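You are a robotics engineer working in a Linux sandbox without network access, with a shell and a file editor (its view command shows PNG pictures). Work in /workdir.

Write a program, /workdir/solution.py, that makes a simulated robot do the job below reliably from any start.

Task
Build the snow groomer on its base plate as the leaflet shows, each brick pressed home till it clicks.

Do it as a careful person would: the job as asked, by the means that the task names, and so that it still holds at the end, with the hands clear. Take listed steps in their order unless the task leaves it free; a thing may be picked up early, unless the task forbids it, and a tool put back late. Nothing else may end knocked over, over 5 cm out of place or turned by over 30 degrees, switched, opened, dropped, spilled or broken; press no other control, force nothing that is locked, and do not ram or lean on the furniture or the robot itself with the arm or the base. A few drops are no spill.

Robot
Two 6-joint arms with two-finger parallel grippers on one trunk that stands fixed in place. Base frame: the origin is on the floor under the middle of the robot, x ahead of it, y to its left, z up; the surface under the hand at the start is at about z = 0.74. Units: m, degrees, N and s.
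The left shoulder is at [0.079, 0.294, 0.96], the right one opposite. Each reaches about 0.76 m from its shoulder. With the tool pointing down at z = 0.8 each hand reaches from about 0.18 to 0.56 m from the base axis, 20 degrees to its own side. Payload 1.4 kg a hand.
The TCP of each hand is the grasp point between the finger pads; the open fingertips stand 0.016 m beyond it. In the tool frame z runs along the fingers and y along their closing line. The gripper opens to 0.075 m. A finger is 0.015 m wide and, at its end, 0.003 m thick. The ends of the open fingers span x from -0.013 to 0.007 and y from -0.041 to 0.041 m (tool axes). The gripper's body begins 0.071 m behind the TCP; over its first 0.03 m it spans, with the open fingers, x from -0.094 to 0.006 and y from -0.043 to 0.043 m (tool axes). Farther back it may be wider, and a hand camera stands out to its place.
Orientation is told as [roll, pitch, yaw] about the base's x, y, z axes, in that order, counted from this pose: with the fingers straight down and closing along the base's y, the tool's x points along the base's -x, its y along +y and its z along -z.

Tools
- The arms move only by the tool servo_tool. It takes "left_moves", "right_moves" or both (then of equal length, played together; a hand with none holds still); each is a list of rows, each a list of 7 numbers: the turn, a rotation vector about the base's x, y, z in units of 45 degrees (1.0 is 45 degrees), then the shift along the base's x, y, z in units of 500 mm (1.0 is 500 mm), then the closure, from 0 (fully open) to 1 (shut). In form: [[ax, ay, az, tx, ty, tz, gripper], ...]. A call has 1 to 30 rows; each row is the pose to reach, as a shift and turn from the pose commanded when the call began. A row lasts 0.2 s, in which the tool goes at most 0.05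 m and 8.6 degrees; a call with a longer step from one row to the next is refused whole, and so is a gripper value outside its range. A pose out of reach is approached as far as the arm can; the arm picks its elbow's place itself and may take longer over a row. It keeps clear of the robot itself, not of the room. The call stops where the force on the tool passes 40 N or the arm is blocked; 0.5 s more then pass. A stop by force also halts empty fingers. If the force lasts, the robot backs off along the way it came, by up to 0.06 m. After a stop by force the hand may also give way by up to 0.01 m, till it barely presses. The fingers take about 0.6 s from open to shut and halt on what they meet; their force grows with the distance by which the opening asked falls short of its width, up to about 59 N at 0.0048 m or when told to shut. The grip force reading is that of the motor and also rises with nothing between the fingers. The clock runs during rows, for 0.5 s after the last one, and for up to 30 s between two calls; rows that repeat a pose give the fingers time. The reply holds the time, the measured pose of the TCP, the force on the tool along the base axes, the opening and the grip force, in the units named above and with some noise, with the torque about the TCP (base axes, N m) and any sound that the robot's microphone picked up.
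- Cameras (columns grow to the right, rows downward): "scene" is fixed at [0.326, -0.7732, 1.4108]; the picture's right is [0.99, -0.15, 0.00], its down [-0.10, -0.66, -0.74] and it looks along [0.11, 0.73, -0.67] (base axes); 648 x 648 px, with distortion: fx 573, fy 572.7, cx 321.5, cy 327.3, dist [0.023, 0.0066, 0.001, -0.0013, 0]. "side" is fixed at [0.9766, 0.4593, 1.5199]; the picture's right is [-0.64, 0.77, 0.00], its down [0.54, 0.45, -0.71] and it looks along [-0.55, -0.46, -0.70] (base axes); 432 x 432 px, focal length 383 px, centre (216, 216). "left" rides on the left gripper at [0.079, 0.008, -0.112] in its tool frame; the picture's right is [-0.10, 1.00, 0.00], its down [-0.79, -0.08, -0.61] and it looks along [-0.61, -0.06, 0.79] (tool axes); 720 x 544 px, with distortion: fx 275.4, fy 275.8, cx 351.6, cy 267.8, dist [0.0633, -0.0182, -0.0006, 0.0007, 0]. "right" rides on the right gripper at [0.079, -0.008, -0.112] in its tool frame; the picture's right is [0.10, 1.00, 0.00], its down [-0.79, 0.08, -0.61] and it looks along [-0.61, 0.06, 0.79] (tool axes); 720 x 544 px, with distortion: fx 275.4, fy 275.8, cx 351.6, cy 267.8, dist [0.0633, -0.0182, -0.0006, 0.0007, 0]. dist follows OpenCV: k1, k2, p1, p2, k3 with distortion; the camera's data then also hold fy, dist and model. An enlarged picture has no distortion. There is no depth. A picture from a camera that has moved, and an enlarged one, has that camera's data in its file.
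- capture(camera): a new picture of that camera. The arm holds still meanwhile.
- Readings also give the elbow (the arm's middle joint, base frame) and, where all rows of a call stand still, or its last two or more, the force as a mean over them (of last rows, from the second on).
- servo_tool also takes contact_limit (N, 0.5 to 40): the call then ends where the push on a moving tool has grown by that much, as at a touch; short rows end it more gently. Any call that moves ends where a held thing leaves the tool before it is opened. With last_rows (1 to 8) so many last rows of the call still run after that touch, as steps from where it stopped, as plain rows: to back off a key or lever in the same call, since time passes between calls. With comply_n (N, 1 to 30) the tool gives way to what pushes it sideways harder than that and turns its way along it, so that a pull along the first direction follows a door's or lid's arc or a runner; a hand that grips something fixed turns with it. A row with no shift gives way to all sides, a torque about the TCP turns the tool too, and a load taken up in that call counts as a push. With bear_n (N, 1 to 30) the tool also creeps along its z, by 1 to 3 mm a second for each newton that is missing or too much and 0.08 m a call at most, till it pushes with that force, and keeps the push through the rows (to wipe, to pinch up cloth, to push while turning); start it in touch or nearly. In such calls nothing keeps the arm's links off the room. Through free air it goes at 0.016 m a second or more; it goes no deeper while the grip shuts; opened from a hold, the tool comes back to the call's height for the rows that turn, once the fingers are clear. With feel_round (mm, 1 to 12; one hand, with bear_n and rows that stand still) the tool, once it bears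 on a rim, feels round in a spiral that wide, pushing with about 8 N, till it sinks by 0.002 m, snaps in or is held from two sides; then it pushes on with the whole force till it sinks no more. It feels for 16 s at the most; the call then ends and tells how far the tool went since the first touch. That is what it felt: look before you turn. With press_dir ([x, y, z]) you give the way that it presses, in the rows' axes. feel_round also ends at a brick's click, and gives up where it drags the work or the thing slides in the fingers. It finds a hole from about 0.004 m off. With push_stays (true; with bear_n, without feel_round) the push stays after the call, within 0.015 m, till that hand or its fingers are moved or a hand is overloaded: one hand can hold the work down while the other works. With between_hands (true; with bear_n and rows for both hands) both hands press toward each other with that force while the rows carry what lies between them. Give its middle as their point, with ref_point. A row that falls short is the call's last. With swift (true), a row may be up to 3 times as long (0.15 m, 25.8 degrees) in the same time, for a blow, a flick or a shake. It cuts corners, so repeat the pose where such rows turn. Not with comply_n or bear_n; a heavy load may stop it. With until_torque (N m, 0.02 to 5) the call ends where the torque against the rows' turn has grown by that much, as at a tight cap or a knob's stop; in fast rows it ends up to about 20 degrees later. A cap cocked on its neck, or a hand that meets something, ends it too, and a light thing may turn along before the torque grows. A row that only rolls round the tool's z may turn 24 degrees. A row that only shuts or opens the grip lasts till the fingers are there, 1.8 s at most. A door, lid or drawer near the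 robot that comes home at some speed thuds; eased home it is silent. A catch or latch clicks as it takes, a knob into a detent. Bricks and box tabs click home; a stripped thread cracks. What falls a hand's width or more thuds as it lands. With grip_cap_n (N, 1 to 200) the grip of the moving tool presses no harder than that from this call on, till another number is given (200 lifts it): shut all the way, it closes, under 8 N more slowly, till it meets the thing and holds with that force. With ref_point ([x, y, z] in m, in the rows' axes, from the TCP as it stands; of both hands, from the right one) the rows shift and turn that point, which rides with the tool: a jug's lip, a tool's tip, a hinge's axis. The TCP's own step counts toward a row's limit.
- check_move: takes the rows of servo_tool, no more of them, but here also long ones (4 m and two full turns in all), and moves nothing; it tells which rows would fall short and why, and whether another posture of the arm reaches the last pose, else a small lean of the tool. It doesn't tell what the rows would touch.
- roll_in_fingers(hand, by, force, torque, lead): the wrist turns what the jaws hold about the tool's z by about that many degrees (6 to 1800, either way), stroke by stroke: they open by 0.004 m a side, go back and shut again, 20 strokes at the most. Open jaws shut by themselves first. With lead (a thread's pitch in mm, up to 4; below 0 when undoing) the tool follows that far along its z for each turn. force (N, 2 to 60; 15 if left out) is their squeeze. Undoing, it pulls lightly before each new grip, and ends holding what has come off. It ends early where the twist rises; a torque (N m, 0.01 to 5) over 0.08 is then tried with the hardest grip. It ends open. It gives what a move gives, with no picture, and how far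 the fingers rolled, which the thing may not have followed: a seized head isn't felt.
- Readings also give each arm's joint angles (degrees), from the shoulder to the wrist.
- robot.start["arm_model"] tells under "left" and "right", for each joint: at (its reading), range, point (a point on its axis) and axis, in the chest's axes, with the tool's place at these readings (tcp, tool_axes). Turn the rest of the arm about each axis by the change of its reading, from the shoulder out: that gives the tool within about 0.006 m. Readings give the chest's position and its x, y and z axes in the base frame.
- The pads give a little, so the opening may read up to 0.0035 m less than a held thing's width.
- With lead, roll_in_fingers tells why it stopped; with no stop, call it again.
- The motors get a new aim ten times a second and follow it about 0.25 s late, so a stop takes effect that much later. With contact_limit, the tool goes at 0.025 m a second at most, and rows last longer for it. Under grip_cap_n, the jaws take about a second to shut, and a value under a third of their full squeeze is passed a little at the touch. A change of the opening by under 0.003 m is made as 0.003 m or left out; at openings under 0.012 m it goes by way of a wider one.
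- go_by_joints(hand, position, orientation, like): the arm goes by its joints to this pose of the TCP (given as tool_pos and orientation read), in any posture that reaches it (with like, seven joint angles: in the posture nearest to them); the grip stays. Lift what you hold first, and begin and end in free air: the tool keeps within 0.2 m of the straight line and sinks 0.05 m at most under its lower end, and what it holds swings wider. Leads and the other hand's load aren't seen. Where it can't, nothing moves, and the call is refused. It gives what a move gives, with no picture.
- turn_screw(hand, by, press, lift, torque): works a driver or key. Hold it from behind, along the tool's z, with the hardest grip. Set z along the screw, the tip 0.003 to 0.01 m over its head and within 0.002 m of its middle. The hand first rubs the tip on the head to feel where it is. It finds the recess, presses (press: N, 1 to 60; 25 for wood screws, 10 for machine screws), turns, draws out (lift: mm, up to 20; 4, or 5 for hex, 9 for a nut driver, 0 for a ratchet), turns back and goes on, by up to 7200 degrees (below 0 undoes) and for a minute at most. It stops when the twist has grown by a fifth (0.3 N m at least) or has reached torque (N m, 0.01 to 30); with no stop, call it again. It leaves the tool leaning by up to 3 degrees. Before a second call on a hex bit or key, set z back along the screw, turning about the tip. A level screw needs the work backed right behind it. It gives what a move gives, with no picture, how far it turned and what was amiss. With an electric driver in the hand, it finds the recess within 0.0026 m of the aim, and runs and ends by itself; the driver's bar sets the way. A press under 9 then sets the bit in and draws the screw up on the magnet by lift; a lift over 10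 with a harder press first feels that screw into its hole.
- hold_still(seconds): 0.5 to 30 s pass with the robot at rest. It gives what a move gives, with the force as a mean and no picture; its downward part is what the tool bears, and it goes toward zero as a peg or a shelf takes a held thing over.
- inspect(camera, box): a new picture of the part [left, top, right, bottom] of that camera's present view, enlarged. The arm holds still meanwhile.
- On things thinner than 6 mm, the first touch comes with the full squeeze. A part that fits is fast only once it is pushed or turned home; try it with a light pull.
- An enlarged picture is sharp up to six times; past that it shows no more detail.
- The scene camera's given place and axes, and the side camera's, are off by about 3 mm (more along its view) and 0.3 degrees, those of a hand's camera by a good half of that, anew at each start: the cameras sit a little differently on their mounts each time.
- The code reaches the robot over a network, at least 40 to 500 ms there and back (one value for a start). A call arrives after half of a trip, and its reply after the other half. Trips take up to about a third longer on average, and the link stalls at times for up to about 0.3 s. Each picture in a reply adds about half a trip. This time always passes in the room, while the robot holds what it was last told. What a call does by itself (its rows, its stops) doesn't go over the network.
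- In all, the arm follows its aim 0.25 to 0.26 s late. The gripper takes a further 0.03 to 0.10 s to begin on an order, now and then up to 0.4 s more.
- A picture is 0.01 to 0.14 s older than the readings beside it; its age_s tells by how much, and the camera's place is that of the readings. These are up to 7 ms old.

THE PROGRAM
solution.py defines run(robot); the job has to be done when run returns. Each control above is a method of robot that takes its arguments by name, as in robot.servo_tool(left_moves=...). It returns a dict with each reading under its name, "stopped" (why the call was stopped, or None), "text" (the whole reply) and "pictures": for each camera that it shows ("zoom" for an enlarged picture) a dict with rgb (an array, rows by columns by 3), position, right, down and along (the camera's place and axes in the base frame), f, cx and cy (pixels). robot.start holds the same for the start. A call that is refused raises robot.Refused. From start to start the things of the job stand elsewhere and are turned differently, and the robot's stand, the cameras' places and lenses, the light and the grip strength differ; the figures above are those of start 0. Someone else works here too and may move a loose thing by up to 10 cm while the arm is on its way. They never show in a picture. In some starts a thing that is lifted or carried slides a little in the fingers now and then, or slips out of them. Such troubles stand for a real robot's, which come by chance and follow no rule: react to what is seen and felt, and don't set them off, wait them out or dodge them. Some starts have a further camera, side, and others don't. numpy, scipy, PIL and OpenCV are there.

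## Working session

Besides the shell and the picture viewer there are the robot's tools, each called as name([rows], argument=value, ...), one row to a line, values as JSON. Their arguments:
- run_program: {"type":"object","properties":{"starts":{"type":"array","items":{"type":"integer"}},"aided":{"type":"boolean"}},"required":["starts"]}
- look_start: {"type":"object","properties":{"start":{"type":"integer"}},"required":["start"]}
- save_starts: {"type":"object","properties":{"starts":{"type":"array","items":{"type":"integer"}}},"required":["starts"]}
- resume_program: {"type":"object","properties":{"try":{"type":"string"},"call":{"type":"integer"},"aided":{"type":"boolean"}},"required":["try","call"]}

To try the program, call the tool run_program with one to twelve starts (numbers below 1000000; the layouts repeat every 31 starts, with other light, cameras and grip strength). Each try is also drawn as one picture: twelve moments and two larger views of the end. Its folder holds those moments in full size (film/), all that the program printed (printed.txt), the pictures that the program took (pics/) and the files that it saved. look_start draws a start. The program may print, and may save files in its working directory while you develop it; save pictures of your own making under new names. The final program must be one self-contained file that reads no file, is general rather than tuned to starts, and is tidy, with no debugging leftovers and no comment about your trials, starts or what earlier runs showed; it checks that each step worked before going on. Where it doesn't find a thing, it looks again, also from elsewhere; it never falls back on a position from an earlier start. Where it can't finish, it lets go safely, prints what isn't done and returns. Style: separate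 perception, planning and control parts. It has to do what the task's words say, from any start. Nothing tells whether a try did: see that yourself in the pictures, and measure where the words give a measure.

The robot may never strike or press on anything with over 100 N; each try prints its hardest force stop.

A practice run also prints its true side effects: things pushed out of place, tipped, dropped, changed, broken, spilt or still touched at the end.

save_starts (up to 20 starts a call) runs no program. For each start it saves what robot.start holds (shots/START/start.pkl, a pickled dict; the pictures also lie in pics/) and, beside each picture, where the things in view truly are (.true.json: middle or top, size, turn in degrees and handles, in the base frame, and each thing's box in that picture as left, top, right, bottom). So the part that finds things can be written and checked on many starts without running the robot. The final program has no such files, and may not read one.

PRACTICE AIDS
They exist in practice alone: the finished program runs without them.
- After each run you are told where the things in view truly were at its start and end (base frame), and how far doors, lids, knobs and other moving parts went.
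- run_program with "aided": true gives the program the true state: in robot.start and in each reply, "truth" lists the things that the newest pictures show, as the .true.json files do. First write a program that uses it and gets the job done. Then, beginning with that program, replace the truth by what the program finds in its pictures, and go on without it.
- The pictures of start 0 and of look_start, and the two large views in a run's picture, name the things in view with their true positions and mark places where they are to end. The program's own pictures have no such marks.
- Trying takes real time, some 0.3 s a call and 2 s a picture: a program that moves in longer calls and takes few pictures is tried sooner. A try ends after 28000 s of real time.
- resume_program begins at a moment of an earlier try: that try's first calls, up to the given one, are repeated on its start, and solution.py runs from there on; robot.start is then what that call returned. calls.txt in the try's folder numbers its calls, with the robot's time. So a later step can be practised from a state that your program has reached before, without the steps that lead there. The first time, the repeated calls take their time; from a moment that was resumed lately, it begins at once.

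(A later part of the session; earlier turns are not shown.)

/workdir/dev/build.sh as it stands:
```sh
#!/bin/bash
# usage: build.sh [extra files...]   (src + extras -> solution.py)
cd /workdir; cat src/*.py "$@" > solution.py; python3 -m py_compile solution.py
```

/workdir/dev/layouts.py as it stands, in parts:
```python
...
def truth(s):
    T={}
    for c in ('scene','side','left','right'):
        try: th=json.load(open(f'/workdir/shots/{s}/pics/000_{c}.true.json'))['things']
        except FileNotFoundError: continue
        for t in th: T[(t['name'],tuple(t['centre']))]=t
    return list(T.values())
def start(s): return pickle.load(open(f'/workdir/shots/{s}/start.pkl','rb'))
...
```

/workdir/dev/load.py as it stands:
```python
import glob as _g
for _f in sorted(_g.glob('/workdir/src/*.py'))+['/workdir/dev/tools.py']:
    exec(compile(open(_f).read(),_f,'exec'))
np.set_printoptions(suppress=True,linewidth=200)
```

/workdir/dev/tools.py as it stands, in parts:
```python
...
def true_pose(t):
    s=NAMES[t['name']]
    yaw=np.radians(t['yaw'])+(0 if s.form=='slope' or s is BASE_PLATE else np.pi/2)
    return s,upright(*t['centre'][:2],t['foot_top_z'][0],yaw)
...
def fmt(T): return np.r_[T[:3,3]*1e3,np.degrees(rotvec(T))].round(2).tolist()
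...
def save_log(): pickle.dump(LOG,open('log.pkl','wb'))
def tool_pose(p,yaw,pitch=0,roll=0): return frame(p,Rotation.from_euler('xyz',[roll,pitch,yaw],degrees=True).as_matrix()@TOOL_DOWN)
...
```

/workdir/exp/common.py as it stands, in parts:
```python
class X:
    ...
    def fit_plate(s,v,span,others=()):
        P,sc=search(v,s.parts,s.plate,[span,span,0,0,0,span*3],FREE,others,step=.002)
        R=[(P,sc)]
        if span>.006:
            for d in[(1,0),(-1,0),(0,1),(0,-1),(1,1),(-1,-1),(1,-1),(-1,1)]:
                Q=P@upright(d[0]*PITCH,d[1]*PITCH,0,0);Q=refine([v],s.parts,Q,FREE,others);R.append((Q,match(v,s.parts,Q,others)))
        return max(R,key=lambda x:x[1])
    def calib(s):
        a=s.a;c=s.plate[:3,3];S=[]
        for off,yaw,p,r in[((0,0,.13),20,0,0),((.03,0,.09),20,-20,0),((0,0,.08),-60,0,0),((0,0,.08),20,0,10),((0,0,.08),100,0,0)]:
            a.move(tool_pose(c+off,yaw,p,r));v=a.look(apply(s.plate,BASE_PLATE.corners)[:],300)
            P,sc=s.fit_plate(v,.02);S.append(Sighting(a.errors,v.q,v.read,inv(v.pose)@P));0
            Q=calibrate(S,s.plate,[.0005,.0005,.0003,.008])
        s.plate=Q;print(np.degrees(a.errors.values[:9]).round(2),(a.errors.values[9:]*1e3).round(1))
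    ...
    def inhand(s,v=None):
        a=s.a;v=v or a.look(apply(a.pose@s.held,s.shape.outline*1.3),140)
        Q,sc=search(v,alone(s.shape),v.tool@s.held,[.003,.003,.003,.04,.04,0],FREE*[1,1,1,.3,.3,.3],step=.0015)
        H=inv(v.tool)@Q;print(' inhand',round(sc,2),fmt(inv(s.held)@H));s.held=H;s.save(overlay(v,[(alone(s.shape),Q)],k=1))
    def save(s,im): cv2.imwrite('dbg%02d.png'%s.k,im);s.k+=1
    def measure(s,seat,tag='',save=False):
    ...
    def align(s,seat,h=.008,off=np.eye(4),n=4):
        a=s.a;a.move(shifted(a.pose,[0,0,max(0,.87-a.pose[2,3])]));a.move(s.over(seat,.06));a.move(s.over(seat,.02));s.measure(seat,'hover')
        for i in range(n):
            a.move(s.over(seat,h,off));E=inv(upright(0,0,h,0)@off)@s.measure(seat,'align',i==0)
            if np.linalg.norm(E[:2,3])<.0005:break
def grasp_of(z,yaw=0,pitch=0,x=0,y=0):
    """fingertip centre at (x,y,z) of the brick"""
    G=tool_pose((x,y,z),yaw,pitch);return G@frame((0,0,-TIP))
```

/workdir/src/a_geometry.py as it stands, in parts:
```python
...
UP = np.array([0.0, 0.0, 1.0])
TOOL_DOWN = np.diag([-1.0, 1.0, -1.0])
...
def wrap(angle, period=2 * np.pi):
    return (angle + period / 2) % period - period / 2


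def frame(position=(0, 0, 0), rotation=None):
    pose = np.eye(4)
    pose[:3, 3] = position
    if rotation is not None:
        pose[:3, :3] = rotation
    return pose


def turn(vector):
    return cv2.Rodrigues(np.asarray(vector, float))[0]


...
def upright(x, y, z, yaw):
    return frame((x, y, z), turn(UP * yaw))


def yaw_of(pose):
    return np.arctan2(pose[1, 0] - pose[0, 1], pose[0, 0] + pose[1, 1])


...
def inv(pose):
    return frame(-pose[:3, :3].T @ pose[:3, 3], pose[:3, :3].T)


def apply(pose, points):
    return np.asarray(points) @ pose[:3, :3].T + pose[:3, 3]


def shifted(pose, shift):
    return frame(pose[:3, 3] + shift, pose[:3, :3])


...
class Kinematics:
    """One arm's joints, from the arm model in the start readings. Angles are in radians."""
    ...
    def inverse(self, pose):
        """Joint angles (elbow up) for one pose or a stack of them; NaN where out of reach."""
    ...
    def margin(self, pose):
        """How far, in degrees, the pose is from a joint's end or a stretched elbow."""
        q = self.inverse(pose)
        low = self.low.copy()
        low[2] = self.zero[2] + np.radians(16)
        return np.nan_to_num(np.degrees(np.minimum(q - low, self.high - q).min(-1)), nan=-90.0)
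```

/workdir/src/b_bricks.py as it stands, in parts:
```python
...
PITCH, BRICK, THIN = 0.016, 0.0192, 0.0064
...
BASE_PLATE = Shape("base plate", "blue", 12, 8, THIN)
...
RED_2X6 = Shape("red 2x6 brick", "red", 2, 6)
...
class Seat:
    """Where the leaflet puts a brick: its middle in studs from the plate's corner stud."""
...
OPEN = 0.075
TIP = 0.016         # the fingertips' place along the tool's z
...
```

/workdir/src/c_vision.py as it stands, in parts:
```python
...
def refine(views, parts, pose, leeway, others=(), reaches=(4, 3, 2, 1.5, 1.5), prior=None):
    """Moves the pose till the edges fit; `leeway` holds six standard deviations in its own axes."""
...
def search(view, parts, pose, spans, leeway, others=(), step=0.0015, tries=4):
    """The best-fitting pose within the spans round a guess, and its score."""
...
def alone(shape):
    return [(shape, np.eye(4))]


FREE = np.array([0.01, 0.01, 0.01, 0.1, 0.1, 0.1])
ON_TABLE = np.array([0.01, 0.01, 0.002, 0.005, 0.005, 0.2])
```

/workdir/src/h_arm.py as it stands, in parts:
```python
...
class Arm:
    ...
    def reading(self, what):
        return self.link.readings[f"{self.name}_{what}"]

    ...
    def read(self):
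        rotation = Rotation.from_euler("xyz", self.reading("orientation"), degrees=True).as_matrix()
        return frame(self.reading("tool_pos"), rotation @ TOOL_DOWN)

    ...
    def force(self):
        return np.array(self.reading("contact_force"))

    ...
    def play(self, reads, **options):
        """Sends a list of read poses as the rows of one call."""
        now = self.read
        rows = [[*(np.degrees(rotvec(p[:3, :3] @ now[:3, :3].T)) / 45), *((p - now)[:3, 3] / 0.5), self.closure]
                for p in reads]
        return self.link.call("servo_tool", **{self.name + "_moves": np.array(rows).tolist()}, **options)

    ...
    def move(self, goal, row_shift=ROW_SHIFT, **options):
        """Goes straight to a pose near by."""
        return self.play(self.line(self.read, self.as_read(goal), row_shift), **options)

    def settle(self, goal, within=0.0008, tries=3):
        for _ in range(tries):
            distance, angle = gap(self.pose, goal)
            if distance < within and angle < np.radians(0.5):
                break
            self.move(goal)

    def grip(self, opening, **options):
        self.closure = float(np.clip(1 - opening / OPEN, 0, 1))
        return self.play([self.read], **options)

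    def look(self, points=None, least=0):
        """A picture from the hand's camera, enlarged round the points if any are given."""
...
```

View /workdir/start0/pics/000_scene.png

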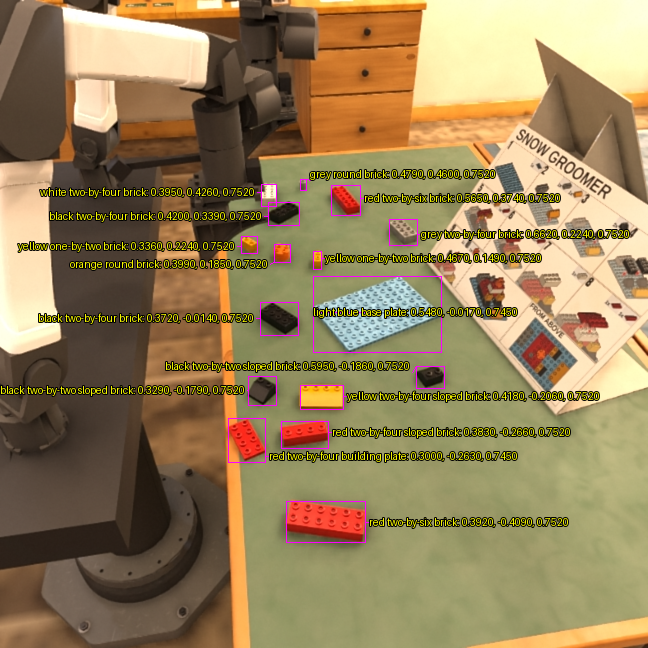

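```bash
cd /workdir; cat > exp/e3.py <<'E'
def run(robot):
    x=X(robot);a=x.a
    x.arms['left'].move(tool_pose([.25,.45,.98],0))
    x.calib()
    # ---- stud grip
    shape=RED_2X6
    P=min([p for k,p in x.T if k is shape],key=lambda p:p[1,3])
    opts=[]
    for y in(90,-90):
        g=grasp_of(BRICK,y,0)@frame((-.00075,0,0))
        for t in(0,180):
            S=Seat(0,shape,5.5,3.5,0,t).pose
            opts.append((min(a.kinematics.margin(shifted(T@g,[0,0,z])) for T in(P,x.plate@S) for z in(0,.06)),g,S))
    m,g,seat=max(opts,key=lambda o:o[0]);print('margin',m)
    a.closure=1-.029/OPEN
    a.move(shifted(P@g,[0,0,.09]));a.move(shifted(P@g,[0,0,.03]))
    Q=P
    for h in(.03,.012):
        a.settle(shifted(Q@g,[0,0,h]))
        v=a.look(apply(Q,shape.outline*1.3),160)
        Q,sc=search(v,alone(shape),Q,[.008,.008,0,0,0,.08],ON_TABLE);Q=refine([v],alone(shape),Q,FREE);print('fit',round(sc,2),fmt(inv(P)@Q))
    a.settle(shifted(Q@g,[0,0,.007]),.0005)
    r=a.play([shifted(a.read,[0,0,-.012])],contact_limit=3);print('touch',fmt(inv(Q@g)@a.pose),a.force,a.opening)
    v=a.look(apply(Q,shape.outline*1.3),160);x.save(v.rgb[:,:,::-1])
    a.grip(0);print('grip',a.opening,a.reading('grasp_force'))
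    x.held=inv(a.pose)@Q;x.shape=shape
    a.move(shifted(a.pose,[0,0,.04]),.02);x.inhand();print('held vs plan',fmt(g@x.held))
    x.align(seat,.008)
    r=a.play([shifted(a.read,[0,0,-.009])],contact_limit=3);x.measure(seat,'touch')
    r=a.play([a.read]*5,bear_n=30,feel_round=3);x.measure(seat,'feel',True)
    if 'click' not in r['text']:
        r=a.play([a.read]*10,bear_n=30);x.measure(seat,'bear')
    if 'click' not in r['text']:
        r=a.play([shifted(a.read,[0,0,-.001*k]) for k in range(1,15)]);x.measure(seat,'push')
    a.play([shifted(a.read,[0,0,max(0,a.force[2])/1500])])
    a.grip(.029);a.move(shifted(a.pose,[0,0,.06]));x.parts.append((shape,seat))
    # ---- plate drag by studs with tilted tool
    opts=[]
    for y in(0,90,180,270):
        for u in(-.064,.064):
            g=grasp_of(THIN,y,-30,x=u)
            opts.append((a.kinematics.margin(x.plate@g)-100*np.linalg.norm((x.plate@g)[:2,3]-[.06,-.3])-abs(np.degrees(a.kinematics.inverse(x.plate@g)[5]-a.kinematics.zero[5]))*.3,g))
    m,g=max(opts,key=lambda o:np.nan_to_num(o[0],nan=-999))
    a.closure=1-.0293/OPEN
    a.move(shifted(a.pose,[0,0,.03]));a.move(shifted(x.plate@g,[0,0,.08]))
    for h in(.03,.012):
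        a.settle(shifted(x.plate@g,[0,0,h]));v=a.look(apply(x.plate,BASE_PLATE.corners),300)
        x.plate,sc=x.fit_plate(v,.01);print('plate',sc,fmt(x.plate))
    a.settle(shifted(x.plate@g,[0,0,.007]),.0005)
    r=a.play([shifted(a.read,[0,0,-.012])],contact_limit=3);print('touch',fmt(inv(x.plate@g)@a.pose),a.force,a.opening)
    a.grip(0);print('grip',a.opening,a.reading('grasp_force'))
    v=a.look(apply(x.plate,BASE_PLATE.corners),300);x.save(v.rgb[:,:,::-1])
    rel=inv(a.pose)@x.plate
    # the most free direction
    others=np.array([p[:2,3] for k,p in x.T if k is not BASE_PLATE and p is not P])
    best=max([shifted(x.plate,[.07*np.cos(t),.07*np.sin(t),0]) for t in np.arange(0,6.28,.2) if np.cos(t)<.3],key=lambda T:np.linalg.norm(others-T[:2,3],axis=1).min())
    goal=best@upright(0,0,0,.6)
    a.move(goal@inv(rel),.01);print('drag',a.force,a.opening)
    a.grip(.0293);a.move(shifted(a.pose,[0,0,.06]))
    print('goal',fmt(goal));x.plate=goal;v=a.look(apply(x.plate,BASE_PLATE.corners),300);x.plate,sc=x.fit_plate(v,.01);print('plate',sc,fmt(x.plate))
    save_log()
E
dev/build.sh dev/tools.py exp/common.py exp/e3.py
```

```text
(no output)
```

run_program(starts=[22,26], aided=true)

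```text
start 22: the program ran to its end; ended at 110 s after 72 calls; force stops 1, the hardest at 40 N; side effects: groomer is still touched; picture: runs/012_start22/film.png
truly, at the start (base frame, m): light blue base plate middle [0.477, -0.065, 0.745], turned -91.0 degrees; yellow two-by-four sloped brick middle [0.586, -0.362, 0.752], turned 5.0 degrees; grey two-by-four brick middle [0.611, 0.254, 0.752], turned 21.0 degrees; black two-by-two sloped brick middle [0.37, -0.334, 0.752], turned 152.0 degrees; black two-by-two sloped brick middle [0.599, -0.139, 0.752], turned -85.0 degrees; black two-by-four brick middle [0.338, -0.104, 0.752], turned -96.0 degrees; black two-by-four brick middle [0.36, 0.12, 0.752], turned 60.0 degrees; red two-by-six brick middle [0.437, 0.366, 0.752], turned 132.0 degrees; yellow one-by-two brick middle [0.433, 0.183, 0.752], turned 154.0 degrees; yellow one-by-two brick middle [0.473, 0.102, 0.752], turned -124.0 degrees; red two-by-six brick middle [0.419, -0.257, 0.752], turned -165.0 degrees; white two-by-four brick middle [0.332, 0.026, 0.752], turned 141.0 degrees; red two-by-four sloped brick middle [0.503, -0.261, 0.752], turned 177.0 degrees; red two-by-four building plate middle [0.322, -0.182, 0.745], turned 159.0 degrees; orange round brick middle [0.381, 0.463, 0.752], turned 61.0 degrees; grey round brick middle [0.305, 0.199, 0.752], turned -131.0 degrees
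truly, at the end (base frame, m): 
 out of reach, approached as far as the arm can: row 7 (row 7: joint 4 at its end (1 is at the shoulder); short by 0.013 m and 1.0 degrees)
[ 0.53  5.41 -8.07  6.14  1.96  0.88 -1.    0.45 -6.63] [ 1.4 -2.9 -9.9 -0.8  0.7  0.4]
margin -1.5185248053795328
fit 0.87 [-0.16, 3.8, 2.53, -0.08, -0.48, -0.32]
fit 0.86 [-0.6, 2.97, 1.28, -0.15, -0.44, -0.35]
touch [-0.86, 0.24, 4.42, 0.09, -0.27, 0.01] [-0.4 -0.1  0.2] 0.0285
grip 0.0242 53.9
 inhand 0.81 [-1.63, 1.13, -1.14, 0.25, 0.14, -0.66]
held vs plan [-1.53, 0.14, 3.28, -0.02, 0.23, -0.65]
   [30] the held thing left the tool
  m hover [9.3, -13.4, 17.3, -1.5, -1.6, 0.5] sc 0.49 0.02 plate [-6.2, 6.9, 0.8, -0.4] slip [0.4, -0.2, 0.8, 0.3, -0.5, 0.1] F [ 4.2  2.2 -0.9]
  m align [0.2, 3.4, 9.8, 1.0, -0.3, -0.2] sc 0.44 0.09 plate [-0.3, -0.1, -1.5, -0.0] slip [0.0, 0.4, 0.1, 0.5, -0.1, -0.2] F [-5.8 -3.   0.3]
  m align [1.1, -1.1, 6.0, -0.1, -0.8, 0.4] sc 0.44 0.05 plate [0.1, -0.2, 0.9, 0.1] slip [-0.3, 0.2, 0.4, 0.0, -0.3, 0.6] F [3.4 2.  0.3]
  m align [0.7, -3.0, 7.7, -0.3, 0.8, 0.2] sc 0.45 0.05 plate [0.2, 0.2, 0.6, -0.0] slip [-0.2, -0.8, 1.8, 0.4, 0.9, 0.1] F [ 5.8  2.6 -0.2]
  m align [-1.4, 3.1, 11.8, 0.8, 0.6, -0.4] sc 0.44 0.02 plate [-0.7, -0.7, -1.3, 0.1] slip [0.4, 0.4, -0.4, 0.4, -0.3, -0.2] F [-4.1 -1.2  1. ]
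  m touch [-0.8, 2.2, 3.8, 1.5, 0.8, -0.6] sc 0.43 0.03 plate [0.3, -0.0, -0.1, 0.0] slip [-0.2, 0.4, 0.4, 1.2, 0.4, -0.2] F [1.4 1.8 0.4]
   [44]  the right tool went since the first touch: [-0.0002, 0.0, -0.0001]
  m feel [-0.6, 2.5, -19.5, 1.2, 0.5, -1.1] sc 0.44 0.13 plate [-0.6, -1.2, -2.4, 0.0] slip [0.3, -0.2, -0.3, 0.1, -0.5, 0.2] F [-2.7 -1.   9.9]
  m bear [-3.7, 3.7, -24.0, 1.9, 0.8, -1.9] sc 0.16 0.14 plate [3.8, -4.5, 0.1, 1.3] slip [0.6, -0.6, 0.7, -0.3, -1.2, 0.2] F [ 2.7 -0.4 29.6]
  m push [-8.5, 0.1, -29.6, 0.7, -0.0, -1.8] sc 0.12 0.15 plate [6.2, 0.4, -0.3, -0.2] slip [0.5, -0.3, 0.5, -0.2, -0.9, -0.1] F [-0.7 -5.3 38. ]
   [53] the force on the tool passed its limit at 40 N (the readings are from after the stop)
   [54] the arm was blocked
plate 0.32804714017199565 [487.07, -46.84, 737.13, -2.7, 0.95, -91.93]
plate 0.2974982725183652 [483.76, -46.42, 737.05, -2.47, 1.27, -93.15]
   [66] the force on the tool changed by as much as was asked
touch [-1.1, 0.9, -2.88, 0.06, -0.15, 0.3] [-1.5 -0.8  3.5] 0.0291
grip 0.0 40.5
drag [1.6 1.6 1.7] 0.0
goal [475.91, -115.98, 737.05, -1.85, 1.81, -58.78]
plate 0.012160364216383335 [463.0, -116.39, 737.48, -1.48, 1.71, -60.33]

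start 26: the program ran to its end; ended at 92 s after 64 calls; force stops 1, the hardest at 40 N; side effects: none; picture: runs/012_start26/film.png
truly, at the start (base frame, m): light blue base plate middle [0.444, -0.087, 0.745], turned -5.0 degrees; yellow two-by-four sloped brick middle [0.485, -0.546, 0.752], turned 26.0 degrees; grey two-by-four brick middle [0.54, 0.107, 0.752], turned 24.0 degrees; black two-by-two sloped brick middle [0.527, -0.26, 0.752], turned 154.0 degrees; black two-by-two sloped brick middle [0.415, -0.491, 0.752], turned -1.0 degrees; black two-by-four brick middle [0.603, -0.223, 0.752], turned -6.0 degrees; black two-by-four brick middle [0.67, -0.085, 0.752], turned 12.0 degrees; red two-by-six brick middle [0.675, 0.273, 0.752], turned 52.0 degrees; yellow one-by-two brick middle [0.399, 0.226, 0.752], turned 62.0 degrees; yellow one-by-two brick middle [0.487, 0.018, 0.752], turned 148.0 degrees; red two-by-six brick middle [0.491, -0.424, 0.752], turned 53.0 degrees; white two-by-four brick middle [0.422, 0.095, 0.752], turned -103.0 degrees; red two-by-four sloped brick middle [0.397, -0.219, 0.752], turned 124.0 degrees; red two-by-four building plate middle [0.585, -0.45, 0.745], turned 168.0 degrees; orange round brick middle [0.596, 0.014, 0.752], turned -31.0 degrees; grey round brick middle [0.356, 0.048, 0.752], turned -148.0 degrees
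truly, at the end (base frame, m): light blue base plate middle [0.376, -0.09, 0.745], turned 29.0 degrees; yellow two-by-four sloped brick middle [0.485, -0.546, 0.752], turned 26.0 degrees; grey two-by-four brick middle [0.54, 0.107, 0.752], turned 24.0 degrees; black two-by-two sloped brick middle [0.527, -0.26, 0.752], turned 154.0 degrees; black two-by-two sloped brick middle [0.415, -0.491, 0.752], turned -1.0 degrees; black two-by-four brick middle [0.603, -0.223, 0.752], turned -6.0 degrees; black two-by-four brick middle [0.67, -0.085, 0.752], turned 12.0 degrees; red two-by-six brick middle [0.675, 0.273, 0.752], turned 52.0 degrees; yellow one-by-two brick middle [0.399, 0.226, 0.752], turned 62.0 degrees; yellow one-by-two brick middle [0.487, 0.018, 0.752], turned 148.0 degrees; red two-by-six brick middle [0.375, -0.09, 0.758], turned 119.0 degrees; white two-by-four brick middle [0.422, 0.095, 0.752], turned -103.0 degrees; red two-by-four sloped brick middle [0.397, -0.219, 0.752], turned 124.0 degrees; red two-by-four building plate middle [0.585, -0.45, 0.745], turned 168.0 degrees; orange round brick middle [0.596, 0.014, 0.752], turned -31.0 degrees; grey round brick middle [0.356, 0.048, 0.752], turned -148.0 degrees
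[ 1.09 -0.31  0.45 -0.77  2.69 -0.7  -0.27 -0.45  0.66] [ 0.6 -0.1 -2.5 -0.2  1.   0.5]
margin 23.644570101625018
fit 0.88 [-2.1, 1.87, 0.13, 0.8, 0.19, -0.38]
fit 0.85 [-2.72, 1.63, 1.21, 0.75, 0.41, -0.39]
   [23] the force on the tool changed by as much as was asked
touch [0.83, -0.65, -0.27, -0.17, 0.32, 0.29] [-0.7  0.4  0. ] 0.0294
grip 0.0241 58.0
 inhand 0.85 [-0.16, -0.38, -1.5, 0.04, -0.09, -0.16]
held vs plan [0.18, -0.18, -1.58, -0.28, 0.07, 0.03]
  m hover [1.2, -1.2, 21.9, -0.3, -0.3, 0.0] sc 0.82 0.76 plate [-0.1, -0.4, 0.2, 0.0] slip [0.0, 0.1, 0.1, 0.0, -0.1, -0.1] F [ 0.1 -0.3  0.5]
  m align [0.7, -0.1, 8.2, 0.1, -0.1, -0.2] sc 0.82 0.78 plate [-0.2, 0.4, 0.1, 0.0] slip [0.0, -0.0, -0.0, 0.0, -0.0, 0.0] F [0.4 0.4 0.8]
  m align [0.4, -0.3, 7.8, 0.0, -0.0, -0.2] sc 0.83 0.78 plate [0.0, -0.1, 0.1, 0.0] slip [-0.0, 0.0, 0.0, 0.0, 0.0, -0.0] F [-1.3 -0.6  0.5]
  m align [0.4, -0.2, 7.5, 0.0, -0.0, -0.1] sc 0.82 0.78 plate [0.0, 0.4, -0.0, 0.1] slip [-0.0, -0.0, -0.0, -0.0, 0.0, -0.0] F [-0.3 -0.2  0.6]
   [38] the force on the tool changed by as much as was asked
  m touch [0.0, -0.0, 3.4, 0.0, 0.1, -0.1] sc 0.82 0.78 plate [-0.2, 0.0, 0.3, -0.1] slip [0.0, 0.0, 0.0, 0.0, -0.0, -0.0] F [0.2 0.  1.3]
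   [40]  the right tool went since the first touch: [-0.0002, 0.0001, -0.0012]
  m feel [-0.0, 0.0, 2.1, 0.8, 0.9, -0.0] sc 0.83 0.78 plate [-1.2, 1.5, -1.5, 0.0] slip [0.0, 0.0, 0.2, 0.1, -0.1, -0.1] F [-2.8 -3.5  7.9]
  m bear [0.8, -0.6, -2.3, 1.0, -0.4, -0.0] sc 0.54 0.77 plate [-0.6, -5.3, -1.7, -0.2] slip [0.1, -0.3, 0.1, -0.8, -0.4, -0.0] F [ 0.6  1.6 29.1]
   [44] the force on the tool passed its limit at 40 N (the readings are from after the stop)
  m push [-0.6, 0.1, 1.1, 1.1, 0.9, 0.3] sc 0.74 0.77 plate [1.0, 1.2, 0.1, -0.4] slip [0.2, -0.8, -0.1, -2.1, -0.6, 0.0] F [-0.3  0.  14.8]
plate 0.7426402076392449 [442.16, -88.66, 738.37, 0.07, 0.01, -5.2]
plate 0.7201041236217847 [441.15, -86.91, 738.44, 0.05, 0.04, -4.95]
   [58] the force on the tool changed by as much as was asked
touch [-3.5, 0.59, -3.65, 0.1, -0.07, 0.05] [-1.  -0.1  2.1] 0.0289
grip 0.0243 57.5
drag [2.2 2.2 0.9] 0.0243
goal [371.27, -91.0, 738.44, 0.06, 0.02, 29.42]
plate 0.7437039608830138 [373.69, -89.63, 738.54, 0.35, 0.11, 28.81]
```

```bash
cd /workdir; python3 - <<'E'
import pickle
L=pickle.load(open('runs/012_start26/log.pkl','rb'))
for i in (37,39,41,43,45,46):
    n,a,r=L[i];print(i+1,n,{k:v for k,v in a.items() if 'moves' not in k},r['time_s'],r['right_tool_pos'],r['right_orientation'],r['right_contact_force'],r['right_wrist_torque'],r['right_opening'])
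print(L[43][2]['text']);print([k for k in L[43][2]])
E
grep -l click runs/011*/printed.txt; grep -h -B3 -A1 click runs/011*/printed.txt | cut -c1-150 | head -60; ls runs/012_start26
```

```text
38 servo_tool {'contact_limit': 3} 44.8 [0.442, -0.0885, 0.7846] [2.2, -1.3, 83.4] [0.2, 0.0, 1.3] [0.0, -0.01, 0.03] 0.0239
40 servo_tool {'bear_n': 30, 'feel_round': 3} 62.6 [0.4404, -0.0864, 0.7816] [1.4, -0.6, 83.6] [-2.8, -3.5, 7.9] [0.27, -0.05, -0.01] 0.0239
42 servo_tool {'bear_n': 30} 65.8 [0.4386, -0.0904, 0.7752] [1.2, 0.9, 83.4] [0.6, 1.6, 29.1] [0.25, 0.04, -0.05] 0.0239
44 servo_tool {} 69.9 [0.4404, -0.0909, 0.7785] [0.3, 1.5, 83.4] [-0.3, 0.0, 14.8] [0.1, 0.34, -0.07] 0.0241
46 servo_tool {} 71.3 [0.4404, -0.091, 0.7805] [0.4, 1.5, 83.4] [-3.9, -2.8, 1.4] [0.05, -0.17, 0.02] 0.0241
47 servo_tool {} 72.5 [0.4388, -0.0912, 0.7809] [0.8, 1.6, 83.4] [-0.4, -0.6, 1.0] [-0.05, -0.02, -0.02] 0.0289
time_s: 69.9
left_tool_pos: [0.2496, 0.4507, 0.9797]
left_orientation: [0.3, -0.1, 0.3]
left_contact_force: [-0.3, -0.1, -0.2]
left_wrist_torque: [-0.01, 0.0, -0.02]
left_opening: 0.075
left_grasp_force: 0.0
left_joint angles: [-32.7, 1.0, 0.0, 103.6, 75.1, 90.2, -32.4]
left_elbow: [0.081, 0.313, 1.224]
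right_tool_pos: [0.4404, -0.0909, 0.7785]
right_orientation: [0.3, 1.5, 83.4]
right_contact_force: [-0.3, 0.0, 14.8]
right_wrist_torque: [0.1, 0.34, -0.07]
right_opening: 0.0241
right_grasp_force: 57.8
right_joint angles: [33.6, 54.0, 0.0, 72.4, 54.8, 91.0, -49.8]
right_elbow: [0.2551, -0.1711, 1.115]
right joints allow a turn about the tool's z of: [170.0, -60.0]
chest position: [-0.0002, 0.0001, 0.9599]
chest axes: [[1.0, 0.0, 0.0002], [0.0, 1.0, -0.0001], [-0.0002, 0.0001, 1.0]]
stops so far: 1, the hardest at 40 N
stopped in row 14 (right hand): the force on the tool passed its limit at 40 N (the readings are from after the stop); the commanded pose is now the measured one
['stopped', 'text', 'time_s', 'left_tool_pos', 'left_orientation', 'left_contact_force', 'left_wrist_torque', 'left_opening', 'left_grasp_force', 'left_joint angles', 'left_elbow', 'right_tool_pos', 'right_orientation', 'right_contact_force', 'right_wrist_torque', 'right_opening', 'right_grasp_force', 'right_joint angles', 'right_elbow', "right joints allow a turn about the tool's z of", 'chest position', 'chest axes', 'stops so far', 'stopped in row 14 (right hand)', 'truth', 'pictures']
runs/011_start26/printed.txt
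runs/011_start3/printed.txt
  m bear6 [-1.3, -0.2, 1.5, 0.3, -0.3, 0.4] sc 0.48 0.72 plate [-0.9, 0.5, -0.9, 0.0] slip [-0.0, -0.0, -0.0, 0.0, -0.0, 0.1] F [-2.5 -2.8  8. ]
  m bear12 [-1.2, -0.2, -0.9, 0.1, -0.7, 0.5] sc 0.48 0.73 plate [-0.3, -0.3, -0.8, -0.1] slip [0.1, 0.0, 0.1, -0.2, 0.0, 0.1] F [ 2.  -0.2 14.5]
  m bear18 [-1.2, -0.2, -1.0, 0.1, -0.8, 0.5] sc 0.48 0.73 plate [-0.2, 0.1, -0.5, 0.0] slip [-0.0, -0.0, -0.0, -0.1, -0.0, 0.0] F [-2.6 -2.8 18.6]
   [84]  heard: click
  m bear24 [-1.2, -0.2, -0.9, -0.1, -0.9, 0.5] sc 0.48 0.73 plate [-0.4, -0.0, -0.6, -0.0] slip [0.0, 0.0, 0.0, -0.1, -0.0, -0.0] F [-2.5 -3.6 24.1]
--
  m bear6 [0.1, -1.4, 2.7, -0.2, 0.1, -0.0] sc 0.59 0.70 plate [1.0, -0.6, -1.2, -0.0] slip [-0.0, -0.0, -0.0, -0.0, 0.0, -0.0] F [-3.5 -2.3  7.6]
  m bear12 [0.1, -1.4, 2.4, -0.2, 0.3, -0.0] sc 0.59 0.70 plate [0.5, -0.4, -0.6, -0.1] slip [-0.0, 0.1, 0.0, 0.0, 0.0, -0.0] F [-2.9 -0.4 13.3]
  m bear18 [0.1, -1.4, 2.1, -0.2, 0.4, 0.0] sc 0.59 0.70 plate [1.1, 0.2, -0.8, 0.0] slip [0.0, -0.0, -0.0, 0.0, -0.0, -0.0] F [-6.8 -3.6 17.3]
   [164]  heard: click
  m bear24 [0.1, -1.4, -0.5, -0.4, 0.5, 0.0] sc 0.58 0.64 plate [2.7, 0.4, -0.6, 0.1] slip [-0.0, 0.1, 0.0, -0.0, 0.0, -0.0] F [-8.  -2.5 24.4]
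--
  m touch [-1.1, 0.0, 6.2, 0.6, 0.4, 0.1] sc 0.61 0.76 plate [-0.1, -0.1, -0.2, -0.0] slip [0.1, 0.0, 0.1, 0.0, -0.0, -0.0] F [0.7 0.  0.9]
  m bear6 [-2.1, -0.0, -0.9, 0.7, 0.3, -0.0] sc 0.61 0.73 plate [-1.2, 1.8, -0.8, 0.2] slip [-0.1, -0.0, -0.0, 0.0, -0.0, -0.0] F [-2.9 -2.8  8.3]
  m bear12 [-2.2, 0.0, -1.1, 0.5, 0.1, -0.4] sc 0.62 0.74 plate [0.1, 1.2, -0.7, 0.0] slip [-0.1, 0.0, -0.0, 0.0, -0.0, 0.0] F [-3.3 -3.4 12.2]
   [201]  heard: click
  m bear18 [-2.0, 0.0, -1.1, 0.2, -0.1, -0.5] sc 0.61 0.73 plate [-0.2, 0.1, -1.1, 0.0] slip [0.2, 0.0, 0.1, -0.1, -0.0, -0.1] F [-3.9 -6.2 19.1]
--
  m bear6 [1.1, -0.0, 1.7, -0.2, -0.0, -0.4] sc 0.86 0.64 plate [0.4, 0.1, -0.7, 0.0] slip [-0.0, -0.0, 0.1, -0.1, -0.1, -0.1] F [ 0.3 -0.4  8.6]
  m bear12 [1.1, -0.1, -0.9, -0.2, -0.2, -0.5] sc 0.86 0.66 plate [-0.0, 0.1, -0.4, -0.0] slip [-0.0, -0.0, 0.1, -0.0, -0.1, -0.1] F [ 0.2  0.3 13.3]
  m bear18 [1.1, -0.1, -1.0, -0.4, -0.2, -0.4] sc 0.87 0.63 plate [-0.4, 0.3, -0.8, -0.1] slip [0.0, 0.0, -0.0, -0.0, -0.1, 0.0] F [ 1.   0.6 18.3]
   [44]  heard: click
  m bear24 [1.0, -0.1, -0.8, -0.5, -0.4, -0.4] sc 0.87 0.66 plate [0.2, 0.4, -0.8, 0.0] slip [-0.1, -0.1, 0.2, -0.0, -0.1, -0.0] F [-0.5 -0.3 23.7]
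--
 inhand 0.81 [-0.33, -0.29, 1.57, -0.57, -0.55, 0.85]
   [153] the force on the tool changed by as much as was asked
  m touch [-1.7, -0.1, 2.2, -0.0, 0.2, -0.2] sc 0.57 0.82 plate [0.2, 0.2, -0.4, 0.0] slip [0.2, 0.0, 0.1, 0.1, -0.2, -0.0] F [-0.9  0.9  1.9]
   [155]  heard: click
  m bear6 [-2.0, -0.1, -0.9, -0.0, 0.2, -0.1] sc 0.57 0.80 plate [0.8, -1.1, -0.5, -0.1] slip [-0.3, -0.0, -0.1, -0.0, 0.1, -0.1] F [-4.3 -0.5  9.7]
calls.txt
dbg00.png
dbg01.png
dbg02.png
dbg03.png
dbg04.png
film
film.png
log.pkl
pics
printed.txt
solution.py
```

```bash
cd /workdir; for s in 26 3; do grep -h -E "=====|click|  m (touch|bear|feel)" runs/011_start$s/printed.txt | sed -E 's/sc 0.*F/F/' | cut -c1-110; done
```

```text
===== yellow 2x4 slope 0 -12 offset 0
  m touch [0.1, -1.3, 4.6, -0.5, -0.4, -0.6] F [-1.2 -0.6  0.2]
  m bear6 [0.5, -1.3, 4.4, -0.1, -0.4, -0.4] F [ 0.3 -0.9  8.3]
  m bear12 [0.6, -1.3, 4.2, 0.2, -0.4, -0.4] F [ 1.5 -1.5 13.6]
  m bear18 [0.6, -1.3, 4.2, 0.1, -0.5, -0.5] F [ 0.6 -2.6 18.6]
  m bear24 [0.5, -1.3, 4.2, 0.2, -0.4, -0.6] F [ 1.8 -3.  24.6]
  m bear30 [0.6, -1.3, 4.2, 0.2, -0.5, -0.7] F [ 0.3 -4.8 29.2]
  m feel [0.3, -1.1, 6.4, -0.5, -2.2, 0.4] F [-5.2  0.2 11.9]
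===== black 2x2 slope 180 -12 offset 0.001
  m touch [-1.5, -0.7, 4.2, 0.1, 0.0, 0.2] F [0.3 0.7 0.2]
  m bear6 [-1.3, -0.2, 1.5, 0.3, -0.3, 0.4] F [-2.5 -2.8  8. ]
  m bear12 [-1.2, -0.2, -0.9, 0.1, -0.7, 0.5] F [ 2.  -0.2 14.5]
  m bear18 [-1.2, -0.2, -1.0, 0.1, -0.8, 0.5] F [-2.6 -2.8 18.6]
   [84]  heard: click
  m bear24 [-1.2, -0.2, -0.9, -0.1, -0.9, 0.5] F [-2.5 -3.6 24.1]
===== black 2x2 slope 0 0 offset 0.002
  m touch [2.6, 2.6, 4.8, -0.6, 0.8, -0.4] F [-0.6 -0.4  2. ]
  m bear6 [2.8, 2.6, 4.6, -0.4, 1.2, -0.2] F [-3.1 -0.3  8.3]
  m bear12 [2.4, 2.8, 5.0, -0.6, 1.4, -0.1] F [-1.7  0.4 13.8]
  m bear18 [3.0, 2.7, 4.5, -0.8, 1.7, -0.4] F [-1.9  0.2 19.1]
  m bear24 [2.1, 2.7, 5.1, -0.9, 2.0, -0.0] F [-2.1  1.1 26.3]
  m bear30 [3.5, 2.6, 3.6, -0.6, 2.2, -0.3] F [-1.   2.1 29.8]
  m feel [0.8, 2.8, 8.8, -1.2, 0.8, -1.4] F [-2.4  1.1  9.3]
===== black 2x4 brick -90 -24 offset 0.0005
  m touch [-0.2, -0.1, 3.8, 0.0, -0.0, -0.0] F [-2.8 -1.4  0.3]
  m bear6 [0.1, -1.4, 2.7, -0.2, 0.1, -0.0] F [-3.5 -2.3  7.6]
  m bear12 [0.1, -1.4, 2.4, -0.2, 0.3, -0.0] F [-2.9 -0.4 13.3]
  m bear18 [0.1, -1.4, 2.1, -0.2, 0.4, 0.0] F [-6.8 -3.6 17.3]
   [164]  heard: click
  m bear24 [0.1, -1.4, -0.5, -0.4, 0.5, 0.0] F [-8.  -2.5 24.4]
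===== yellow 1x2 brick 180 -24 offset 0.0015
  m touch [-1.1, 0.0, 6.2, 0.6, 0.4, 0.1] F [0.7 0.  0.9]
  m bear6 [-2.1, -0.0, -0.9, 0.7, 0.3, -0.0] F [-2.9 -2.8  8.3]
  m bear12 [-2.2, 0.0, -1.1, 0.5, 0.1, -0.4] F [-3.3 -3.4 12.2]
   [201]  heard: click
  m bear18 [-2.0, 0.0, -1.1, 0.2, -0.1, -0.5] F [-3.9 -6.2 19.1]
===== white 2x4 brick 90 -24 offset 0
  m touch [-0.7, 0.4, 4.0, 0.4, -0.0, -0.2] F [-0.1 -0.1  0.9]
  m bear6 [-1.3, 1.1, 3.9, 0.3, -0.2, -0.2] F [-4.4 -2.   8.8]
  m bear12 [-1.3, 1.1, 3.9, 0.3, -0.3, -0.0] F [-0.3  0.  14.4]
  m bear18 [-1.4, 1.1, 3.9, 0.2, -0.4, 0.1] F [-4.  -3.1 19.5]
  m bear24 [-1.5, 1.1, 3.9, 0.2, -0.4, 0.2] F [-8.6 -4.  25.6]
  m bear30 [-1.5, 1.0, 4.0, 0.2, -0.5, 0.3] F [-9.6 -0.8 28.8]
  m feel [-0.9, 1.3, 6.3, 4.3, 1.5, -0.9] F [ 3.6  1.6 11.8]
===== black 2x2 slope 0 0 offset 0
  m touch [1.2, 0.0, 2.2, -0.0, 0.1, -0.3] F [-1.5 -0.3 -0.3]
  m bear6 [1.1, -0.0, 1.7, -0.2, -0.0, -0.4] F [ 0.3 -0.4  8.6]
  m bear12 [1.1, -0.1, -0.9, -0.2, -0.2, -0.5] F [ 0.2  0.3 13.3]
  m bear18 [1.1, -0.1, -1.0, -0.4, -0.2, -0.4] F [ 1.   0.6 18.3]
   [44]  heard: click
  m bear24 [1.0, -0.1, -0.8, -0.5, -0.4, -0.4] F [-0.5 -0.3 23.7]
===== black 2x2 slope 180 0 offset 0.001
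  m touch [-0.9, -0.9, 3.1, -0.1, 0.7, -0.2] F [-0.9 -0.2  1.4]
  m bear6 [-0.9, -0.9, 2.5, -0.1, 0.5, -0.2] F [-0.5  0.9  6.6]
  m bear12 [-0.9, -0.9, 2.4, -0.2, 0.5, -0.2] F [ 3.1  2.2 15.2]
  m bear18 [-0.8, -0.9, 2.4, -0.1, 0.4, -0.1] F [ 0.7  0.6 19.1]
  m bear24 [-0.7, -0.9, 2.4, -0.1, 0.4, -0.2] F [ 1.8  0.3 23.9]
  m bear30 [-0.7, -0.9, 2.3, 0.0, 0.2, -0.2] F [ 2.   2.3 29.8]
  m feel [-0.9, -0.1, -1.4, -0.8, -0.9, 0.3] F [ 3.3  1.4 23.5]
===== yellow 1x2 brick 0 -12 offset 0.002
  m touch [-0.1, 1.7, 3.3, -0.3, -0.3, 0.1] F [-0.4 -0.1  1.9]
  m bear6 [0.8, 1.7, 3.1, -0.3, -0.3, 0.1] F [-0.4  0.2  7.6]
  m bear12 [0.8, 1.7, 3.1, -0.2, 0.0, 0.2] F [-3.4 -1.  13.2]
  m bear18 [0.9, 1.7, 3.1, -0.2, -0.2, 0.3] F [-3.2 -0.5 19.4]
  m bear24 [0.9, 1.8, 3.1, -0.2, -0.0, 0.4] F [-2.  -0.3 24.5]
  m bear30 [1.0, 1.8, 3.1, -0.1, 0.2, 0.5] F [-2.6 -1.1 30.1]
  m feel [0.5, 2.0, 4.9, 0.9, -1.1, -0.6] F [ 1.5 -0.1 12.5]
===== yellow 1x2 brick 180 -24 offset 0.0005
  m touch [-1.7, -0.1, 2.2, -0.0, 0.2, -0.2] F [-0.9  0.9  1.9]
   [155]  heard: click
  m bear6 [-2.0, -0.1, -0.9, -0.0, 0.2, -0.1] F [-4.3 -0.5  9.7]
===== red 2x4 slope 180 0 offset 0.0015
  m touch [1.0, -0.9, 3.4, 0.3, 0.4, -0.3] F [3.6 1.9 2. ]
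  m bear6 [1.1, -0.9, 3.4, 0.3, 0.5, -0.3] F [3.1 0.6 7.5]
  m bear12 [1.1, -0.9, 3.2, 0.4, 0.2, -0.4] F [-1.2 -1.9 13.6]
  m bear18 [1.2, -1.0, 3.0, 0.0, -0.2, -0.5] F [ 0.8 -2.1 19.4]
  m bear24 [1.1, -1.0, 2.9, 0.1, -0.4, -0.5] F [ 2.8 -0.7 23.7]
  m bear30 [1.1, -1.0, 2.2, -0.0, -2.1, -0.4] F [ 4.   0.3 30.7]
  m feel [2.3, -1.1, 4.0, -0.4, -1.7, -0.8] F [-1.5 -2.9  7.7]
===== grey round brick 180 -12 offset 0
  m touch [1.2, 1.3, 6.7, 0.1, -0.3, 0.1] F [-0.5 -0.6 -0.6]
  m bear6 [-0.4, 1.1, 1.5, -0.1, -0.7, 0.1] F [-1.4 -2.1  8.7]
  m bear12 [-0.4, 1.0, 1.5, -0.2, -1.1, 0.1] F [-2.7 -1.5 13.2]
  m bear18 [-0.5, 1.0, 1.4, -0.0, -1.6, 0.2] F [-3.6 -2.2 18.8]
  m bear24 [-0.8, 1.0, 1.2, 0.1, -1.7, 0.3] F [-1.4 -0.5 24.6]
  m bear30 [-0.6, 1.0, 1.5, -0.1, -1.8, 0.4] F [-3.4 -2.1 30.4]
  m feel [4.3, -0.3, 5.8, -0.6, -0.0, -0.1] F [-0.8 -2.5  8.2]
```

View /workdir/runs/012_start26/dbg03.png

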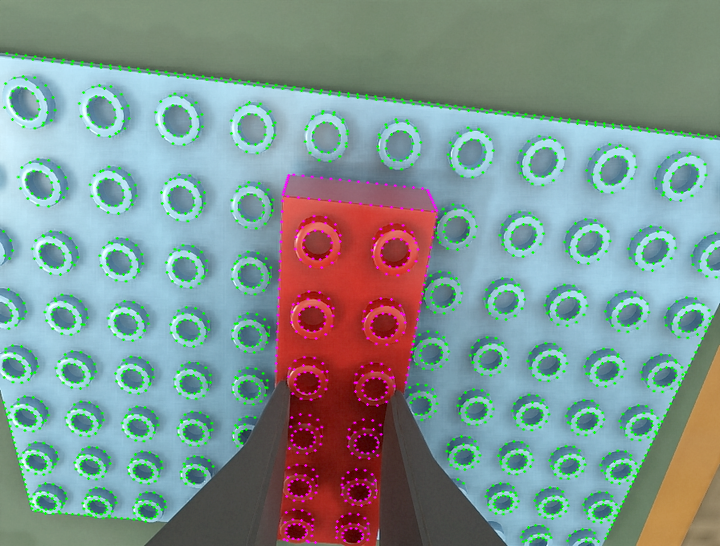

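```bash
cd /workdir
cat > /tmp/r.py <<'E'
exec(open('/workdir/dev/load.py').read())
import sys;sys.path.insert(0,'/workdir/dev');import layouts,json
d=layouts.start(0);K=Kinematics(d['arm_model']['right'],np.array(d['chest position']))
print(np.degrees(K.low-K.zero).round(),np.degrees(K.high-K.zero).round(),K.base,K.shoulder,K.upper,K.fore,K.drop,K.centre)
r=np.arange(.1,.8,.005)
for z in(.748,.79,.85):
  for tilt in(-35,-20,0,10,20,30,40,45,50,60):
    row=[]
    for yaw in(0,20,45,70,90,110,135,160):
        R=turn(UP*np.radians(yaw))@turn([0,-np.radians(tilt),0])@TOOL_DOWN
        P=np.array([frame((K.base[0]+x,K.base[1],z),R)@frame((0,0,-TIP)) for x in r]);ok=r[K.margin(P)>2]
        row.append('%.2f-%.3f'%(ok.min(),ok.max()) if len(ok) else '    -     ')
    if z<.75 or tilt in(0,45): print(z,tilt,*row)
far=[]
for s in range(31):
    T=[true_pose(t) for t in layouts.truth(s)]
    for k,p in T:
        if k is BASE_PLATE: continue
        b=min([(.06,.3),(.06,-.3)],key=lambda b:np.linalg.norm(p[:2,3]-b));v=p[:2,3]-b
        far.append((round(np.linalg.norm(v),3),s,k.name,p[:2,3].round(2).tolist(),round(np.degrees(wrap(yaw_of(p)-np.arctan2(v[1],v[0]),np.pi)))))
    n={}
    for c in('scene','side','left','right'):
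        try:n[c]=len(json.load(open(f'/workdir/shots/{s}/pics/000_{c}.true.json'))['things'])
        except: pass
    print(s,n,end='; ')
far.sort(reverse=True);print()
for f in far[:22]:print(*f)
print([sum(f[0]>x for f in far) for x in(.45,.5,.55,.6,.65)],len(far))
E
python3 /tmp/r.py
```

```text
[-148.  -88.  -12.  -74.  -88. -118.] [173. 118. 161. 102.  88. 118.] [ 0.0599 -0.2999] [0.01994242 0.96      ] 0.26396681609626615 0.25229474826083875 0.07400708089225598 [-0.04397603 -0.0000098  -0.16628852]
0.748 -35 0.10-0.315 0.10-0.325 0.10-0.360 0.10-0.430 0.10-0.495 0.10-0.565 0.10-0.330     -     
0.748 -20 0.10-0.395 0.10-0.400 0.10-0.430 0.10-0.470 0.10-0.510 0.10-0.560 0.17-0.270     -     
0.748 0 0.10-0.480 0.10-0.485 0.10-0.495 0.10-0.510 0.10-0.525 0.11-0.540     -          -     
0.748 10 0.11-0.525 0.11-0.525 0.11-0.525 0.11-0.525 0.11-0.525 0.11-0.525     -          -     
0.748 20 0.15-0.570 0.15-0.570 0.14-0.560 0.12-0.540 0.10-0.525 0.24-0.505     -          -     
0.748 30 0.20-0.615 0.19-0.610 0.16-0.590 0.10-0.550 0.13-0.520     -          -          -     
0.748 40 0.25-0.660 0.24-0.650 0.18-0.615 0.13-0.560 0.23-0.510     -          -          -     
0.748 45 0.27-0.675 0.25-0.670 0.18-0.630 0.15-0.565 0.29-0.505     -          -          -     
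0.748 50 0.29-0.695 0.27-0.685 0.12-0.645 0.18-0.570 0.36-0.495     -          -          -     
0.748 60 0.34-0.725 0.30-0.715 0.16-0.665 0.24-0.575     -          -          -          -     
0.79 0 0.10-0.475 0.10-0.480 0.10-0.490 0.10-0.505 0.10-0.520 0.10-0.535 0.10-0.120     -     
0.79 45 0.26-0.675 0.24-0.665 0.11-0.630 0.15-0.560 0.29-0.500     -          -          -     
0.85 0 0.10-0.460 0.10-0.465 0.10-0.475 0.10-0.490 0.10-0.505 0.10-0.520 0.10-0.120     -     
0.85 45 0.15-0.665 0.10-0.655 0.11-0.620 0.15-0.550 0.29-0.475     -          -          -     
0 {'scene': 16, 'side': 16, 'left': 16, 'right': 16}; 1 {'scene': 16, 'side': 16, 'left': 16, 'right': 16}; 2 {'scene': 16, 'side': 16, 'left': 16, 'right': 16}; 3 {'scene': 16, 'side': 16, 'left': 16, 'right': 16}; 4 {'scene': 16, 'side': 16, 'left': 16, 'right': 16}; 5 {'scene': 16, 'side': 16, 'left': 16, 'right': 16}; 6 {'scene': 16, 'side': 16, 'left': 16, 'right': 16}; 7 {'scene': 16, 'side': 16, 'left': 16, 'right': 16}; 8 {'scene': 16, 'side': 16, 'left': 16, 'right': 16}; 9 {'scene': 16, 'side': 16, 'left': 16, 'right': 16}; 10 {'scene': 16, 'side': 16, 'left': 16, 'right': 16}; 11 {'scene': 16, 'side': 16, 'left': 16, 'right': 16}; 12 {'scene': 16, 'side': 16, 'left': 16, 'right': 16}; 13 {'scene': 16, 'side': 16, 'left': 16, 'right': 16}; 14 {'scene': 16, 'side': 16, 'left': 16, 'right': 16}; 15 {'scene': 16, 'side': 16, 'left': 16, 'right': 16}; 16 {'scene': 16, 'side': 16, 'left': 16, 'right': 16}; 17 {'scene': 16, 'side': 16, 'left': 16, 'right': 16}; 18 {'scene': 16, 'side': 16, 'left': 16, 'right': 16}; 19 {'scene': 16, 'side': 16, 'left': 16, 'right': 16}; 20 {'scene': 16, 'side': 16, 'left': 16, 'right': 16}; 21 {'scene': 16, 'side': 16, 'left': 16, 'right': 16}; 22 {'scene': 16, 'side':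 16, 'left': 16, 'right': 16}; 23 {'scene': 16, 'side': 16, 'left': 16, 'right': 16}; 24 {'scene': 16, 'side': 16, 'left': 16, 'right': 16}; 25 {'scene': 16, 'side': 16, 'left': 16, 'right': 16}; 26 {'scene': 16, 'side': 16, 'left': 16, 'right': 16}; 27 {'scene': 16, 'side': 16, 'left': 16, 'right': 16}; 28 {'scene': 16, 'side': 16, 'left': 16, 'right': 16}; 29 {'scene': 16, 'side': 16, 'left': 16, 'right': 16}; 30 {'scene': 16, 'side': 16, 'left': 16, 'right': 16}; 
0.708 24 yellow 2x4 slope [0.77, -0.32] 59
0.707 23 black 2x2 slope [0.77, -0.32] 0
0.694 29 yellow 1x2 brick [0.75, 0.26] 81
0.69 27 black 2x4 brick [0.74, -0.43] 60
0.687 19 black 2x2 slope [0.73, -0.44] -71
0.679 6 red 2x4 slope [0.73, -0.38] -26
0.676 4 yellow 1x2 brick [0.68, -0.02] 66
0.67 29 red 2x4 plate [0.73, -0.24] 19
0.67 1 yellow 1x2 brick [0.73, 0.26] 16
0.662 13 red 2x6 brick [0.72, 0.25] 15
0.661 21 black 2x4 brick [0.71, 0.44] -89
0.657 6 black 2x2 slope [0.65, -0.59] 65
0.655 5 black 2x2 slope [0.71, -0.39] 26
0.652 19 grey 2x4 brick [0.67, 0.08] -5
0.648 29 yellow 2x4 slope [0.7, -0.39] 32
0.647 26 black 2x4 brick [0.67, -0.08] 83
0.642 28 red 2x6 brick [0.69, 0.18] 79
0.64 19 white 2x4 brick [0.64, -0.03] -86
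0.633 6 yellow 1x2 brick [0.63, 0.02] -44
0.631 18 black 2x2 slope [0.68, -0.39] 13
0.63 24 red 2x6 brick [0.69, 0.32] -51
0.63 16 black 2x2 slope [0.65, -0.52] 78
[np.int64(224), np.int64(152), np.int64(84), np.int64(41), np.int64(14)] 465
```

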